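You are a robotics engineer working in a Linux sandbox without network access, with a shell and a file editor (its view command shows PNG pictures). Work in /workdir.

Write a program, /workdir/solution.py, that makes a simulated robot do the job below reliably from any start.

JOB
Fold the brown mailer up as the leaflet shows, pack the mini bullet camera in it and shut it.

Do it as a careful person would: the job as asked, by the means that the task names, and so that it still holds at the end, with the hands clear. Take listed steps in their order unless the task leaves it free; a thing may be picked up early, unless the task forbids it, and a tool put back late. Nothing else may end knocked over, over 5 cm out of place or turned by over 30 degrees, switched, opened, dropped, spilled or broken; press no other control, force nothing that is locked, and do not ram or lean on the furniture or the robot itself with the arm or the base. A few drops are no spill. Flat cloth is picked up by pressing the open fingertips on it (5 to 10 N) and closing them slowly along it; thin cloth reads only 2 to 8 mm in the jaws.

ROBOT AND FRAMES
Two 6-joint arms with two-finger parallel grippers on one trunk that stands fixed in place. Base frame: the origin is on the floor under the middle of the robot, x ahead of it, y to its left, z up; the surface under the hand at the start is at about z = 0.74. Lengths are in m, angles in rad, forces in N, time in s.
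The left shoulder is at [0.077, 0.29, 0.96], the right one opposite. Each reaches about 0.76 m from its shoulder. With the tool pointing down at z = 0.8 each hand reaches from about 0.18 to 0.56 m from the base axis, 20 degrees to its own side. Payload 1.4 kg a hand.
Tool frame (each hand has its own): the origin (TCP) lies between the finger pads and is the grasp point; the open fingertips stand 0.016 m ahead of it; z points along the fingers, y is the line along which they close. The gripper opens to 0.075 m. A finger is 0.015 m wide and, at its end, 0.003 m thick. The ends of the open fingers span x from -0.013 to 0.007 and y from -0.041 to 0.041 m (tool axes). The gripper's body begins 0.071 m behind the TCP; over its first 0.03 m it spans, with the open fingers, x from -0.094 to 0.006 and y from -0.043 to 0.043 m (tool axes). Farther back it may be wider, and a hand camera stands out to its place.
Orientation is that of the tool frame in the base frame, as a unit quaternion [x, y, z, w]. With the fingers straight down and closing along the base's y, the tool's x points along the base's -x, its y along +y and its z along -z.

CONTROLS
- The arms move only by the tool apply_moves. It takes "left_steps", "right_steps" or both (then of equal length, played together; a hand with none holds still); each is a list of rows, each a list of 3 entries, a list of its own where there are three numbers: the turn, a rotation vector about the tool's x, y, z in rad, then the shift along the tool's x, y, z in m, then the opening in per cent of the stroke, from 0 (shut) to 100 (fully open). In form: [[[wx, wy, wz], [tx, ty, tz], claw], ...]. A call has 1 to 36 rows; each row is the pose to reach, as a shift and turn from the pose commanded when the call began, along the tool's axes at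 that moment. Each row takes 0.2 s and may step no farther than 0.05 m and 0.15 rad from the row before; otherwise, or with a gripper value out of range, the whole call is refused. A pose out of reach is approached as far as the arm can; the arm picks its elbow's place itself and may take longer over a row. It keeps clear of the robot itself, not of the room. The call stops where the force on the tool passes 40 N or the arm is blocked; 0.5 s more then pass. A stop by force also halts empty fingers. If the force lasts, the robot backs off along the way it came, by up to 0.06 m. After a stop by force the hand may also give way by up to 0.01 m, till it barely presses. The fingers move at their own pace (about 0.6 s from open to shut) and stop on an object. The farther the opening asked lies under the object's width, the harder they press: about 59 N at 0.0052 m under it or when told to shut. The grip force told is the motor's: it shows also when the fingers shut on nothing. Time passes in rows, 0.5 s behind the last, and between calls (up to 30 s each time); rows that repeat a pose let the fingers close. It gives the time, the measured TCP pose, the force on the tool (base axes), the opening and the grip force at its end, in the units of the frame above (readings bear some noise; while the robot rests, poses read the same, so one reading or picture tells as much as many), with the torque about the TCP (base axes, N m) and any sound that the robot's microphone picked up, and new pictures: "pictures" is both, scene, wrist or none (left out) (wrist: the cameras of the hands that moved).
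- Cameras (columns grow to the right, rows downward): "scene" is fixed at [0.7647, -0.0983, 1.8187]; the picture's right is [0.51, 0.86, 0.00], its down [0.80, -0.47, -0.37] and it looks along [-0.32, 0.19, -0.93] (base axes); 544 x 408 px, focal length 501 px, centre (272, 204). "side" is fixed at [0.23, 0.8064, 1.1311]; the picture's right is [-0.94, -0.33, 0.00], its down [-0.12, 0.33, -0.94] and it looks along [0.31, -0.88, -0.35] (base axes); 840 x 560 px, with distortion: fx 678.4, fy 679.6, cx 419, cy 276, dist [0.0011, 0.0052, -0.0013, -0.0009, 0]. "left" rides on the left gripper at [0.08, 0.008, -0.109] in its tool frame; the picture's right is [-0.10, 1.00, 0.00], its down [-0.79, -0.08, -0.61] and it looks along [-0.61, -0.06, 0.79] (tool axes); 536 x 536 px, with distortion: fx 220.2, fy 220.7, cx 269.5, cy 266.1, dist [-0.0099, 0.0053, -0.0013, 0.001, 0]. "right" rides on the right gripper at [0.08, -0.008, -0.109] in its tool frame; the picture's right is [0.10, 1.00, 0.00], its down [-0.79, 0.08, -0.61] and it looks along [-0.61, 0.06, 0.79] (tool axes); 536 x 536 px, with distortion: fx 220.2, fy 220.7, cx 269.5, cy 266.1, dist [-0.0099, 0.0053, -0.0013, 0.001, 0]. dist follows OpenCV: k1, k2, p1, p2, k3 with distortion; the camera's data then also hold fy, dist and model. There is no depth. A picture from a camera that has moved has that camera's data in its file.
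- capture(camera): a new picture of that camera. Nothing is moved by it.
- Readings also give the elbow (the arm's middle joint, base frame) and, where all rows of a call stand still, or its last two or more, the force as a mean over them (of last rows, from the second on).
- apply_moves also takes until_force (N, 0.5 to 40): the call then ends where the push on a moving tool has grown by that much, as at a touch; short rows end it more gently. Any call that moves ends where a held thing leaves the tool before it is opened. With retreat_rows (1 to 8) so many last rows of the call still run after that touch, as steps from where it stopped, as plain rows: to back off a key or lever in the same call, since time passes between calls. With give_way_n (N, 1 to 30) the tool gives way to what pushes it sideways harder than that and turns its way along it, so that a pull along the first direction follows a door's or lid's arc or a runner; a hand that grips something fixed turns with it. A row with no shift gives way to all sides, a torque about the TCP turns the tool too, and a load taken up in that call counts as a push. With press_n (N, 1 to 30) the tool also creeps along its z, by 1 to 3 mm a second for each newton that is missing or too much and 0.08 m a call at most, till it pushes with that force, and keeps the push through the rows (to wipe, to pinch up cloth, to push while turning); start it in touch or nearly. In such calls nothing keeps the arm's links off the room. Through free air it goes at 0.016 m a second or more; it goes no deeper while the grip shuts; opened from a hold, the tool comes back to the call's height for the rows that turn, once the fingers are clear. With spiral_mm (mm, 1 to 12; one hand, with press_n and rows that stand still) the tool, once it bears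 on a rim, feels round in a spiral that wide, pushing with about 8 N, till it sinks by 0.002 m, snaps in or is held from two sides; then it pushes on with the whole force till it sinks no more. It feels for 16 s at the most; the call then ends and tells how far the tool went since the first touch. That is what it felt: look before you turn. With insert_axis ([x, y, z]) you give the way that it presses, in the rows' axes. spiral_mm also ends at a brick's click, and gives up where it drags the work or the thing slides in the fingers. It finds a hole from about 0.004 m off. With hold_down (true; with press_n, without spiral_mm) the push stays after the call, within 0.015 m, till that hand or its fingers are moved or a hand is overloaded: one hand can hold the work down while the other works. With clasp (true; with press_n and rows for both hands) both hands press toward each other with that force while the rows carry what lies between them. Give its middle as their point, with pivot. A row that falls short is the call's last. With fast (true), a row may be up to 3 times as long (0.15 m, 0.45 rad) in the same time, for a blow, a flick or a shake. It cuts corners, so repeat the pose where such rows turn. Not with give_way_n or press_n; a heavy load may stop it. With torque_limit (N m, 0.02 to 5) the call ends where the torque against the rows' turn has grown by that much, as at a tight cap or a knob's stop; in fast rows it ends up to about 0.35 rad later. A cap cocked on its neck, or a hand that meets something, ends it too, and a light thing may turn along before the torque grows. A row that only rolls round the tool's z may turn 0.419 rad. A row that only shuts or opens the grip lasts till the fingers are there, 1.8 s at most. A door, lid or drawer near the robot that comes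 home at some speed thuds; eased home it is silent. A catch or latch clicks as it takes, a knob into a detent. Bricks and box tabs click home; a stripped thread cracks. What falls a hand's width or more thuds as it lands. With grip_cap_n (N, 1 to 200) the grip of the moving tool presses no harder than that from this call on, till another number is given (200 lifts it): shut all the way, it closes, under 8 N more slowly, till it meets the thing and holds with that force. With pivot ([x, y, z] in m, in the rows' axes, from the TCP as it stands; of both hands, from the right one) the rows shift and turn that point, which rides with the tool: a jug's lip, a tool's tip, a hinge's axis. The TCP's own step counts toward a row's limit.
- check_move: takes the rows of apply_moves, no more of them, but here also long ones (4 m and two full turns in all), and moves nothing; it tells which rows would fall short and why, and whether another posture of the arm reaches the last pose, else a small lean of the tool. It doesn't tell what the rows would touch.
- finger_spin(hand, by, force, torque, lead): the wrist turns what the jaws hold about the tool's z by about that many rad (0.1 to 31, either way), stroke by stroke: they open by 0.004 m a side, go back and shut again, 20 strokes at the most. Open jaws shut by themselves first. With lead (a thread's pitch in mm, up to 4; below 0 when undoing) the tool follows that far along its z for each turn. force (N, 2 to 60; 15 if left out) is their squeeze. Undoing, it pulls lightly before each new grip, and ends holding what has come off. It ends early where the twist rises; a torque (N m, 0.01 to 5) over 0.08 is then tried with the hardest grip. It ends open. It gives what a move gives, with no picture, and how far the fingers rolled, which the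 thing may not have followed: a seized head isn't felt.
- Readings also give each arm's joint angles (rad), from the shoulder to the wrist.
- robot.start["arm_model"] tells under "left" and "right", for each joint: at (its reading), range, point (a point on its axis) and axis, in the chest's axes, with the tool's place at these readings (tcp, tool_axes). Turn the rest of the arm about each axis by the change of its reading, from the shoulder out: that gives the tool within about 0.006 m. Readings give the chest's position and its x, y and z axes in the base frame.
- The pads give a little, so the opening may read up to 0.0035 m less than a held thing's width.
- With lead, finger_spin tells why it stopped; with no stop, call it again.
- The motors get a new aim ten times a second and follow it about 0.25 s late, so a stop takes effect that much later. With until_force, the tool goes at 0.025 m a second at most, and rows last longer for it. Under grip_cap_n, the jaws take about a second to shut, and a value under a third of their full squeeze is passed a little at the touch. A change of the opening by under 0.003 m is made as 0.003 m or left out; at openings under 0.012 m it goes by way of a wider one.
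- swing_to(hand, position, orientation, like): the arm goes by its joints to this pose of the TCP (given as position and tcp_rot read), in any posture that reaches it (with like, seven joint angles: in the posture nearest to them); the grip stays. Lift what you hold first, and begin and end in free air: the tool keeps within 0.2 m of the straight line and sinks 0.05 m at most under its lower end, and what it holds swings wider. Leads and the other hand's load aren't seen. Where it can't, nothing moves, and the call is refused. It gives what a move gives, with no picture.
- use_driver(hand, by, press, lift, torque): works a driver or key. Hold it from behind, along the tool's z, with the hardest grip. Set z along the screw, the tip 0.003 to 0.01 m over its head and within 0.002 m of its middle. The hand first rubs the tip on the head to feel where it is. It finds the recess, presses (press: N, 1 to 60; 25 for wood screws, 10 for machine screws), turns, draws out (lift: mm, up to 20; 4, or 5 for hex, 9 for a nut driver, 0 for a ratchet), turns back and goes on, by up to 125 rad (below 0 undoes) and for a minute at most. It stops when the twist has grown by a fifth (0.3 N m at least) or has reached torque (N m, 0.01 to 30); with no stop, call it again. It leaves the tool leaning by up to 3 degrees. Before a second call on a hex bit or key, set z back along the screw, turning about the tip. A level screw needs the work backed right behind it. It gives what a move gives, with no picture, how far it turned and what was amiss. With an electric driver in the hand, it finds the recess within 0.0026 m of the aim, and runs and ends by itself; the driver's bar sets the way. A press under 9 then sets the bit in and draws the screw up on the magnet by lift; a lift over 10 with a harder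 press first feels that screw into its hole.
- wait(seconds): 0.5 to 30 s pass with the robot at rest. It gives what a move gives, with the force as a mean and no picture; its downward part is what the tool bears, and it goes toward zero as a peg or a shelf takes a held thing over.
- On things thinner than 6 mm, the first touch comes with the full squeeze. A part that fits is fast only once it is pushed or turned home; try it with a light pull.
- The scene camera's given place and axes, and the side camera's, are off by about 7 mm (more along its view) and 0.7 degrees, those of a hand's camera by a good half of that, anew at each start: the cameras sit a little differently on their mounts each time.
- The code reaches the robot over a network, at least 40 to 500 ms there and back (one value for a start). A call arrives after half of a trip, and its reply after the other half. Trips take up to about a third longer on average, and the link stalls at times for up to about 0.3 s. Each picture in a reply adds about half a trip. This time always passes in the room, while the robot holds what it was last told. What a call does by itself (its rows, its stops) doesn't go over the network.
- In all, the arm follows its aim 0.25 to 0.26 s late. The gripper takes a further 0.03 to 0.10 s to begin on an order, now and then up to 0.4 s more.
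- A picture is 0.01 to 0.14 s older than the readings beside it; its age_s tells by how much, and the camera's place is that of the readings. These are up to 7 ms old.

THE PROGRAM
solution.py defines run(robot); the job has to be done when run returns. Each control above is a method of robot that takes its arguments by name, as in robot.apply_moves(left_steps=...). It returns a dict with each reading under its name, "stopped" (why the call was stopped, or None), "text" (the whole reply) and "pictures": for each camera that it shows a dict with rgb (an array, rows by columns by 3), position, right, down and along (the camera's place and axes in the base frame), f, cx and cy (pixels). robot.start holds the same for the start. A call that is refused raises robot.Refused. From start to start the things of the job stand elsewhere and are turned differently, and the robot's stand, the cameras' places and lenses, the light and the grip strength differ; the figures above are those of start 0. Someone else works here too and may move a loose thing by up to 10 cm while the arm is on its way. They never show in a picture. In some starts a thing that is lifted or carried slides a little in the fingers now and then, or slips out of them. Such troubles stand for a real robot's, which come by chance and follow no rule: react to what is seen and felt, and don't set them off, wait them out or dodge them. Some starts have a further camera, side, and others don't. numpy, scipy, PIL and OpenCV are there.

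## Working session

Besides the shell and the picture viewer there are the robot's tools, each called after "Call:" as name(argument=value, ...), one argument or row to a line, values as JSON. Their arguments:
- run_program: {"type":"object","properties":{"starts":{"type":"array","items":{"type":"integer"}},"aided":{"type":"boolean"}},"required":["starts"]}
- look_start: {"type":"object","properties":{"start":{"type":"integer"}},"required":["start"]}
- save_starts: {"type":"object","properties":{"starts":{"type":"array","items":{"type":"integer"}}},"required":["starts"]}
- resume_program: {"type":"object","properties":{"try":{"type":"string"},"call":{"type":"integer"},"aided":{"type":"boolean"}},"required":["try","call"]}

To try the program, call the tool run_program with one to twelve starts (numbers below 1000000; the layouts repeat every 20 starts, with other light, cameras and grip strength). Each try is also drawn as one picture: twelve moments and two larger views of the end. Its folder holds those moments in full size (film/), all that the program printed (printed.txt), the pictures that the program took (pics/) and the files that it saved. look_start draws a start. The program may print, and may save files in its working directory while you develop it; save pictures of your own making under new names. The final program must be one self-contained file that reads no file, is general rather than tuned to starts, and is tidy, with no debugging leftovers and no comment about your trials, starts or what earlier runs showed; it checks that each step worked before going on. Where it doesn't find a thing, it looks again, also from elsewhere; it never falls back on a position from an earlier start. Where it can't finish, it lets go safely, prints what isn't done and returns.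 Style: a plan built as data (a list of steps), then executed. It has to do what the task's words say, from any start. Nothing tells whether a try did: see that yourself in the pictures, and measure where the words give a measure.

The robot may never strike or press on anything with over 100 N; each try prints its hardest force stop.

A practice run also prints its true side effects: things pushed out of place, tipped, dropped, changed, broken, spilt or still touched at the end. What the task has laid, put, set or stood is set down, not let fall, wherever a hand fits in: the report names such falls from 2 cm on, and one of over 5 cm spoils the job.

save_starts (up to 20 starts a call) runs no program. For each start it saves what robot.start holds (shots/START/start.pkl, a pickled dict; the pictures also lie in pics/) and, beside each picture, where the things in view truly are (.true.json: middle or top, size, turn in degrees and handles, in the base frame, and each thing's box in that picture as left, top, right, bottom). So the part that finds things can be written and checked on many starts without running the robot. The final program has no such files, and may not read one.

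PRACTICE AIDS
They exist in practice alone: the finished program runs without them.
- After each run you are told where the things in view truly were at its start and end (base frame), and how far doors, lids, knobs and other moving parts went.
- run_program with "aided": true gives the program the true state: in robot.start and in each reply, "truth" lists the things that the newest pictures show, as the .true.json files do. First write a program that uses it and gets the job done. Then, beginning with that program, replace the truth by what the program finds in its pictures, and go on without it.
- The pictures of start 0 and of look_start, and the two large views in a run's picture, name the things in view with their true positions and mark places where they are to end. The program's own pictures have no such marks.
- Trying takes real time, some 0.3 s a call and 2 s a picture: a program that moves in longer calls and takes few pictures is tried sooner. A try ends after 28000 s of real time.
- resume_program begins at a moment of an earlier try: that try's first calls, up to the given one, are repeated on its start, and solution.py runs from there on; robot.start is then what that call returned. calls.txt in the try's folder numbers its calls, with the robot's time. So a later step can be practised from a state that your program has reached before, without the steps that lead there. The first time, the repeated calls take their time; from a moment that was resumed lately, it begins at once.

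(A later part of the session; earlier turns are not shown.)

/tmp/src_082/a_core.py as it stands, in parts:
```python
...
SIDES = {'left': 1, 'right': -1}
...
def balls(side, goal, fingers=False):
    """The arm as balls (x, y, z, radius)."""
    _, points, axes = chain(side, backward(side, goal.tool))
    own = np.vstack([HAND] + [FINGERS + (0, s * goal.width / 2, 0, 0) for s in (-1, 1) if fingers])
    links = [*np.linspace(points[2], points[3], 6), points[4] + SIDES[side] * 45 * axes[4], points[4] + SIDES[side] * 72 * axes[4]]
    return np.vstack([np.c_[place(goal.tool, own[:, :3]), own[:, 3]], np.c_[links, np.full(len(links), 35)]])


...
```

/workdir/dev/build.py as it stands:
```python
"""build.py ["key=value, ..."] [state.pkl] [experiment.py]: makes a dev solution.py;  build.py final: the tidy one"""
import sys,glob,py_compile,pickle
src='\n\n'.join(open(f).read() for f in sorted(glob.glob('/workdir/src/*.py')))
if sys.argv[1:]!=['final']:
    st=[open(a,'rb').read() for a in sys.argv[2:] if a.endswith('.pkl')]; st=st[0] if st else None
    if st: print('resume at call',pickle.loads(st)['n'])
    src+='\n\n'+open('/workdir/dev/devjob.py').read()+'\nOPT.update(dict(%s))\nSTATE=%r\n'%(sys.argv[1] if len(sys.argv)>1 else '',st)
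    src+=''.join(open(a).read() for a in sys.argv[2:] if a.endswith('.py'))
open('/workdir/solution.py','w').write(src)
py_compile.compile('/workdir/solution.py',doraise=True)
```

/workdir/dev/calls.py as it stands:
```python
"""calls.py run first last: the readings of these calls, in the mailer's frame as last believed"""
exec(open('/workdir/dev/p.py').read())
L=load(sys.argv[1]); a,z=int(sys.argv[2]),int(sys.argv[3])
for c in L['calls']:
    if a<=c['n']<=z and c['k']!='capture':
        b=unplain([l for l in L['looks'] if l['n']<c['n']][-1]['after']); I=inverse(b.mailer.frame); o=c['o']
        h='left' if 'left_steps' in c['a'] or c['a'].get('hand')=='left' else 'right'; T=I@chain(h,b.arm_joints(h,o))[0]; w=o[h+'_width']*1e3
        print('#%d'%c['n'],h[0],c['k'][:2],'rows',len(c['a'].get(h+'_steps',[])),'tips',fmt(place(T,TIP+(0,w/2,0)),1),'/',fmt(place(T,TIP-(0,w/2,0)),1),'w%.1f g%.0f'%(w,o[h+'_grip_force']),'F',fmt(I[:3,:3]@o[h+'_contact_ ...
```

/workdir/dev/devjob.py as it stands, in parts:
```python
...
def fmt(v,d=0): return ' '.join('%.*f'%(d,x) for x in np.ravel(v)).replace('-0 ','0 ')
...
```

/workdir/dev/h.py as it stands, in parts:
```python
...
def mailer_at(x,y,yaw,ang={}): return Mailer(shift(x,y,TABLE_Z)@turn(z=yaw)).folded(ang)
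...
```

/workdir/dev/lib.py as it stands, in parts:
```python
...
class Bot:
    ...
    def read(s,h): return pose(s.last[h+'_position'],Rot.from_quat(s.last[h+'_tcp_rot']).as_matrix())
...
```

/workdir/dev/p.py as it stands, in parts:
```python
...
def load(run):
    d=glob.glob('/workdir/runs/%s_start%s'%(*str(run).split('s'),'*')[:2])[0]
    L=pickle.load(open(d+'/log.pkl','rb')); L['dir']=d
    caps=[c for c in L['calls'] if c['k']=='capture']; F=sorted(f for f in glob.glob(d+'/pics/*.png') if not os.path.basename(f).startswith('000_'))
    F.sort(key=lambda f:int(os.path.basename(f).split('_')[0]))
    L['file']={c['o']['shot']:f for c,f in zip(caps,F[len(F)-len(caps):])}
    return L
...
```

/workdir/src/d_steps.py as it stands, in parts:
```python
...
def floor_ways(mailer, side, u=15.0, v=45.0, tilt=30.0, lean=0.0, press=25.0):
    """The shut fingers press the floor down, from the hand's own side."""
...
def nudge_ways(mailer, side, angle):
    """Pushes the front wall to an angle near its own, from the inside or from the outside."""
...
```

```bash
cd /workdir && cat > /tmp/t.py <<'EOF'
exec(open('/workdir/dev/h.py').read())
for x in (410,433):
  m=mailer_at(x,17,-4,{'front wall':80,'back wall':60,**{f'{h} {w} ear':82 for h in SIDES for w in('front','back')}})
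  hold=floor_ways(m,'left')['land'][0]
  w=nudge_ways(m,'right',93)
  C=balls('left',hold,True)
  for k,p in w.items():
    for g in p:
      B=balls('right',g,True); d=np.linalg.norm(B[:,None,:3]-C[:,:3],axis=2)-B[:,3:]-C[:,3]; i,j=np.unravel_index(d.argmin(),d.shape); print(x,k,round(d.min()),i,j,fmt(B[i]),'|',fmt(C[j]))
EOF
python3 /tmp/t.py; python3 dev/calls.py 080s41 1 600 > /tmp/c.txt; grep -n "S13" -A6 runs/080_start41/dev.txt | cut -c1-150;  grep -n "S13" -A6 runs/078_start49/dev.txt | cut -c1-150; python3 - <<'EOF'
import pickle,glob,re,numpy as np
for d in sorted(glob.glob('/workdir/runs/08[0-7]_start*')+glob.glob('/workdir/runs/078*')):
    try: L=pickle.load(open(d+'/log.pkl','rb'))
    except Exception: continue
    for s in (8,13):
        C=[c for c in L['calls'] if c['k']=='apply_moves' and c['step']==s]
        if C: print(d[-11:],s,' '.join('%s%d'%('l' if 'left_steps' in c['a'] else 'r',np.linalg.norm(c['o'][('left' if s==13 else 'right')+'_contact_force'])) for c in C))
EOF
```

```text
410 above 76 0 0 339 11 953 16 | 397 46 869 16
410 reach 46 0 0 339 11 908 16 | 397 46 869 16
410 sweep 31 0 0 365 10 909 16 | 397 46 869 16
410 leave 46 0 0 339 11 908 16 | 397 46 869 16
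410 leave 76 0 0 339 11 953 16 | 397 46 869 16
433 above 76 0 0 362 11 953 16 | 420 46 869 16
433 reach 46 0 0 362 11 908 16 | 420 46 869 16
433 sweep 31 0 0 388 10 909 16 | 420 46 869 16
433 leave 46 0 0 362 11 908 16 | 420 46 869 16
433 leave 76 0 0 362 11 953 16 | 420 46 869 16
48:S13 #269 roll the left side over its ears
49-  L33 #277 ssr q0.91 0s |  @433 16 2 | d -12 -1 -0  
50-  L34 #284 ssl q0.93 0s | bw=85 rbe=85 @434 15 1 | d -12 0 -0  
51-  L35 #288 ssl q0.83 1s |  @434 15 1 | d -12 -1 -0  
52-  L36 #295 ssl q0.79 6s | low=11 lwt=6 liw=5 @433 13 1 | d -12 -1 -0  
53-  L37 #304 sslr q0.95 3s | fw=82 lfe=84 lbe=86 low=67 lwt=39 liw=73 rbe=87 @430 9 3 | d -12 0 -0 lfe-5 lwt+8 liw-9 
54-S12 #304 set the front wall upright
--
59:S13 #334 roll the left side over its ears
60-  L42 #341 ssr q0.92 0s |  @431 10 3 | d -12 -1 0 riw+3 
61-  L43 #348 ssl q0.92 0s | bw=86 liw=68 @431 11 4 | d -12 0 -1 liw-9 riw+3 
62-  L44 #352 ssl q0.92 0s | low=40 @431 11 4 | d -12 0 -0 lwt+10 liw-11 riw+3 
63-   stop #355: stopped in row 25 (left hand): the held thing left the tool; the commanded pose is now the measured 
64-   stop #359: stopped in row 34 (left hand): the held thing left the tool; the commanded pose is now the measured 
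65-  L45 #367 sslr q0.95 2s | lfe=84 lbe=86 low=65 lwt=32 liw=75 rbe=84 @433 8 2 | d -12 -1 0 lfe-4 lwt+13 liw-14 riw+3 
--
67:S13 #367 roll the left side over its ears
68-  L46 #371 ssl q0.94 0s | lfe=81 lbe=83 low=52 liw=71 @433 8 2 | d -12 0 0 lwt+12 liw-12 riw+3 
69-  L47 #380 sslr q0.95 9s | lwt=44 liw=60 rbe=97 @418 -25 12 | d -12 0 0 lwt+31 liw-33 rbe-12 
70-S12 #380 set the front wall upright
71:S13 #380 roll the left side over its ears
72-  L48 #389 ssl q0.94 0s | fw=81 bw=68 rbe=87 @414 -17 13 | d -12 -1 -0 lwt+31 liw-32 
73-  L49 #400 sslr q0.94 0s | bw=63 lwt=42 liw=58 @438 19 -3 | d -13 0 1 lwt+29 liw-31 
74-  L50 #407 ssr q0.91 0s |  @438 19 -3 | d -13 0 1 liw-27 
75-  L51 #414 ssl q0.94 0s | bw=84 @437 20 -3 | d -13 0 0 liw-26 
76-  L52 #418 ssl q0.93 0s |  @437 20 -3 | d -13 0 0 lwt+22 liw-24 
77-  L53 #429 sslr q0.96 2s | lfe=84 lbe=85 low=63 lwt=45 liw=66 @434 18 -1 | d -13 -1 0  
--
79:S13 #429 roll the left side over its ears
80-  L54 #433 ssl q0.95 0s | lfe=81 lbe=82 low=53 lwt=42 liw=60 @434 18 -1 | d -13 0 0  
81-  L55 #444 sslr q0.95 2s | fw=83 lfe=85 lbe=85 low=66 lwt=45 liw=66 rbe=89 @431 16 1 | d -12 -1 -0 lfe-4 rbe-5 
82-S12 #444 set the front wall upright
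83:S13 #444 roll the left side over its ears
84-END ['roll the left side over its ears']
60:S13 #330 roll the left side over its ears
61-  L41 #337 ssr q0.98 0s |  @415 19 -3 | d 4 0 0  
62-  L42 #344 ssl q0.95 1s | bw=86 rbe=85 @416 20 -4 | d 4 0 0 rbe+5 
63-  L43 #348 ssl q0.95 0s |  @416 20 -4 | d 4 0 1 rbe+5 
64-  L44 #355 ssl q0.94 1s | low=12 lwt=6 liw=6 @415 19 -4 | d 4 -1 0 rbe+5 riw+3 
65-   stop #357: stopped in row 2 (left hand): the held thing left the tool; the commanded pose is now the measured o
66-  L45 #365 sslr q0.95 2s | lbe=84 low=55 lwt=51 liw=63 rbe=87 @411 14 -1 | d 4 0 -0 lwt-5 liw+5 
--
68:S13 #365 roll the left side over its ears
69-  L46 #370 ssl q0.95 1s | low=51 lwt=49 @411 14 -2 | d 4 0 0 lwt-4 liw+4 riw+4 
70-  L47 #380 sslr q0.94 2s | low=58 @409 14 -1 | d 3 -1 -0 riw+3 
71-S12 #380 set the front wall upright
72:S13 #380 roll the left side over its ears
73-  L48 #384 ssl q0.94 1s | low=51 @409 14 -1 | d 3 0 -0 riw+3 
74-   stop #387: stopped in row 23 (left hand): the held thing left the tool; the commanded pose is now the measured 
75-  L49 #396 sslr q0.94 2s | low=62 lwt=38 liw=71 @410 11 -2 | d 4 -1 -0 lwt+8 liw-8 riw+3 
76-S12 #396 set the front wall upright
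77:S13 #396 roll the left side over its ears
78-  L50 #401 ssl q0.96 0s | low=52 lwt=35 liw=66 @410 11 -2 | d 4 0 -0 lwt+8 riw+3 
79-  L51 #411 sslr q0.95 2s | low=58 lwt=40 liw=73 rbe=93 @401 3 4 | d 4 -1 -0 lwt+5 liw-6 rbe-6 riw+4 
80-S12 #411 set the front wall upright
81:S13 #411 roll the left side over its ears
82-  L52 #415 ssl q0.96 0s | low=52 lwt=35 liw=66 @401 3 4 | d 4 0 -0 lwt+6 rbe-5 riw+3 
83-   stop #418: stopped in row 19 (left hand): the force on the tool passed its limit at 43 N (the readings are from
84-   RECOVER #419 the left arm was stopped in row 19 (left hand): the force on the tool passed its limit at 43 N (the readings are from after the sto
85-  L53 #434 sslr q0.96 0s | lbe=80 liw=51 @384 -7 15 | d 4 -1 -0 lbe+4 lwt+5 liw+13 riw+3 
86-S12 #434 set the front wall upright
87:S13 #434 roll the left side over its ears
88-END ['roll the left side over its ears']
078_start33 8 l25 r1 r1 r4 r1 r2 r7 r21 l21 l21 l21 l23 l20 l21 l20 l21
078_start33 13 r22 l2 l2 r2 r2 r2 r1 r1 l1 l0 r0 l2 r3 l3 l2 l1 l3 l2 l3 l4 l1 l3 l2 l2 l1 l3 l4 l1 l1 r0 l1 l3 l1 l1 r1 r1 r1 r1 r0 l2 l1 l2 l2 l4 l3 l2 l1 r1 r2 l2 l1 l0 l2 l2 l0 l2 l1 l1 l1 r2 r0 r1 r1 r2 l2 l3 l4 l3 l1 l2 l2 l1 l1 l2 l1 r1 r3 r1 r2 r2
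078_start41 8 l24 r1 r1 r3 r0 r5 r22 l21 l22 l22 l23 l22 l24 l24 l22 l22 r1 r0 l2 l1 l2 l2 l2 l0 l2 l1 l2 l2 r2 r1 r1 r6 r21 l22 l22 l21 l21 l21 l22 l22 l20
078_start41 13 r22 l2 l2 r2 r1 r1 r2 r2 l2 l2 r1 l3 r4 l1 l0 r0 l4 l2 l2 l1 l2 l2 l2 l2 l2 l2 l1 r1 r0 r1 r0 r1 l2 l3 l3 l1 l3 l3 l2 l1 l2 l1 l2 l0 r1 l0 l0 l2 l2 l2 l5 l2 l2 l1 l3 l1 l1 l2 l3 r2 r2 r2 r1 r1
078_start47 8 l25 r2 r2 r2 r0 r6 r21 l22 l22 l21 l22 l21 l22 l22 l21
078_start47 13 r21 l1 l1 r2 r1 r2 r1 r1 l1 l6 r3 l3 r3 l3 l1 l1 l2 l2 l0 l2 l2 l0 r1 l1 l2 l1 l3 l1 l2 l1 r1 l1 l1 l1 l1 l1 l1 l4 l1 l4 l1 l2 l2 l2 l4 l2 l1 l1 l1 l1 l2 l2 l3 r1 r2 r2 r2 r2
078_start49 8 l25 r2 r1 r2 r1 r8 r22 l24 l23 l23 l24 l23 l23 l24 l22
078_start49 13 r23 l3 l1 r2 r2 r2 r3 r2 l2 l2 r1 l3 r3 l3 l0 r0 l3 l1 l1 l1 l3 l2 l1 l0 l2 l3 l1 l1 l4 l1 r1 l5 l1 l3 l1 l1 l1 l4 l1 l4 l3 l2 l1 l1 l6 l2 r5 l8 l2 l3 l1 r2 r1 r2 r2 r2
080_start33 8 l24 r0 r2 r2 r1 r5 r21 l21 l21 l21 l23 l21 l22 l22 l22
080_start33 13 r23 l1 l3 r2 r1 r1 r1 r2 l2 l4 r2 l4 r3 l0 l2 l0 r1 l4 l1 l1
080_start41 8 l25 r2 r3 r1 r2 r7 r23 l21 l21 l22 l23 l21 l22 l21 l22
080_start41 13 r21 l0 l0 r1 r0 r1 r1 r1 l4 l1 r1 l2 r3 l2 l2 l3 l1 l1 r21 l1 l2 r2 r2 r2 r2 r2 l1 l1 l6 l0 r1 l4 l2 l1 r1 l4 l1 l1 l1 l2 l3 l34 l26 l1 l0 r1 r0 l3 l4 l2 l0 l3 l3 l2 l2 l1 r1 r0 r1 r1 r0 l1 l1 l3 l3 l3 l3 l1 l1 l2 l2 l2 l2 l2 l4 l1 l2 l1 l2 l1 l2 r3 r2 r2 r1 r1
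080_start44 8 l24 r3 r2 r2 r2 r7 r23 l23 l22 l24 l23 l23 l23 l23 l22
080_start44 13 r23 l1 l2 r2 r2 r0 r3 r1 l5 l3 r0 l3 r3 l2 l1 r0 l6 l4 l1 l2
080_start47 8 l23 r1 r1 r1 r1 r2 r8 r21 l20 l21 l21 l21 l21 l21 l21 l21
080_start47 13 r23 l2 l1 r1 r2 r1 r1 r1 l4 l4 r1 l4 r2 l3 l2 l2 l1 l2
082_start41 8 l25 r0 r2 r2 r1 r6 r21 l21 l21 l21 l23 l22
082_start41 13 r22 r21 r21 r21 r22 r21 r21 r22 r21 r20 r22 r22 r21 r22 r22
082_start47 8 l24 r1 r3 r2 r1 r3 r7 r21 l21 l22 l21 l22 l22
082_start47 13 r22 r23 r22 r20 r22
082_start55 8 l24 r1 r0 r3 r2 r6 r22 l23 l22 l23 l23 l23
082_start55 13 r21 r21 r21 r20 r21
082_start58 8 l24 r1 r2 r3 r1 r1 r7 r21 l22 l22 l22 l23 l21
082_start58 13 r22 r22 r23 r22 r23
087_start63 8 l26 r1 r4 r2 r1 r3 r8 r22 l22 l22 l23 l23 l22
087_start63 13 r22 r23 r22 r21 r22
087_start65 8 l24 r2 r2 r2 r1 r6 r22 l23 l22 l23 l23 l22
087_start65 13 r22 r22 r21 r20 r20
087_start66 8 l24 r1 r2 r3 r1 r7 r22 l22 l22 l22 l22 l22
087_start66 13 r21 r22 r23 r0 l26 r25 r27 r26 r27 l3 l3 l1 l0 l2
087_start68 8 l22 r2 r2 r4 r1 r7 r21 l20 l20 l21 l20 l20
087_start68 13 r22 r23 r24 r21 r23
087_start69 8 l25 r2 r3 l2 l3 l1 l1 l1 l2 l1 l1 l0 l1 r1 r5 r3 r5 r22 l22 l23 l23 l23 l23
087_start69 13 r22 r23 r23 r22 r22
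087_start70 8 l24 r1 r2 r1 r1 r7 r21 l21 l22 l22 l23 l22
087_start70 13 r22 r22 r23 r22 r23Traceback (most recent call last):
  File "/workdir/dev/calls.py", line 6, in <module>
    b=unplain([l for l in L['looks'] if l['n']<c['n']][-1]['after']); I=inverse(b.mailer.frame); o=c['o']
              ~~~~~~~~~~~~~~~~~~~~~~~~~~~~~~~~~~~~~~~~^^^^
IndexError: list index out of range
```

```bash
cd /workdir && python3 dev/dry.py 0 2 11 13 | cut -c1-200; python3 dev/build.py "noside=True"
```

```text
multiprocessing.pool.RemoteTraceback: 
"""
Traceback (most recent call last):
  File "/workdir/dev/dry.py", line 37, in dry
    try: left=execute(job,[wrap(i,s) for i,s in enumerate(PLAN)])
              ~~~~~~~^^^^^^^^^^^^^^^^^^^^^^^^^^^^^^^^^^^^^^^^^^^^
  File "/workdir/src/e_job.py", line 483, in execute
    step.act(job, step.hand)
    ~~~~~~~~^^^^^^^^^^^^^^^^
  File "/workdir/dev/dry.py", line 33, in act
    s.act(j,h)
    ~~~~~^^^^^
  File "/workdir/src/e_job.py", line 144, in survey
    self.eyes.find_blank(side, 60, 10, earlier[side])
                                       ~~~~~~~^^^^^^
KeyError: 'left'
"""

The above exception was the direct cause of the following exception:

Traceback (most recent call last):
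  File "/workdir/dev/dry.py", line 42, in <module>
    for l in p.imap(dry,[int(a) for a in sys.argv[1:]] or range(20)): print(l,flush=True)
             ~~~~~~^^^^^^^^^^^^^^^^^^^^^^^^^^^^^^^^^^^^^^^^^^^^^^^^^
KeyError: 'left'
```

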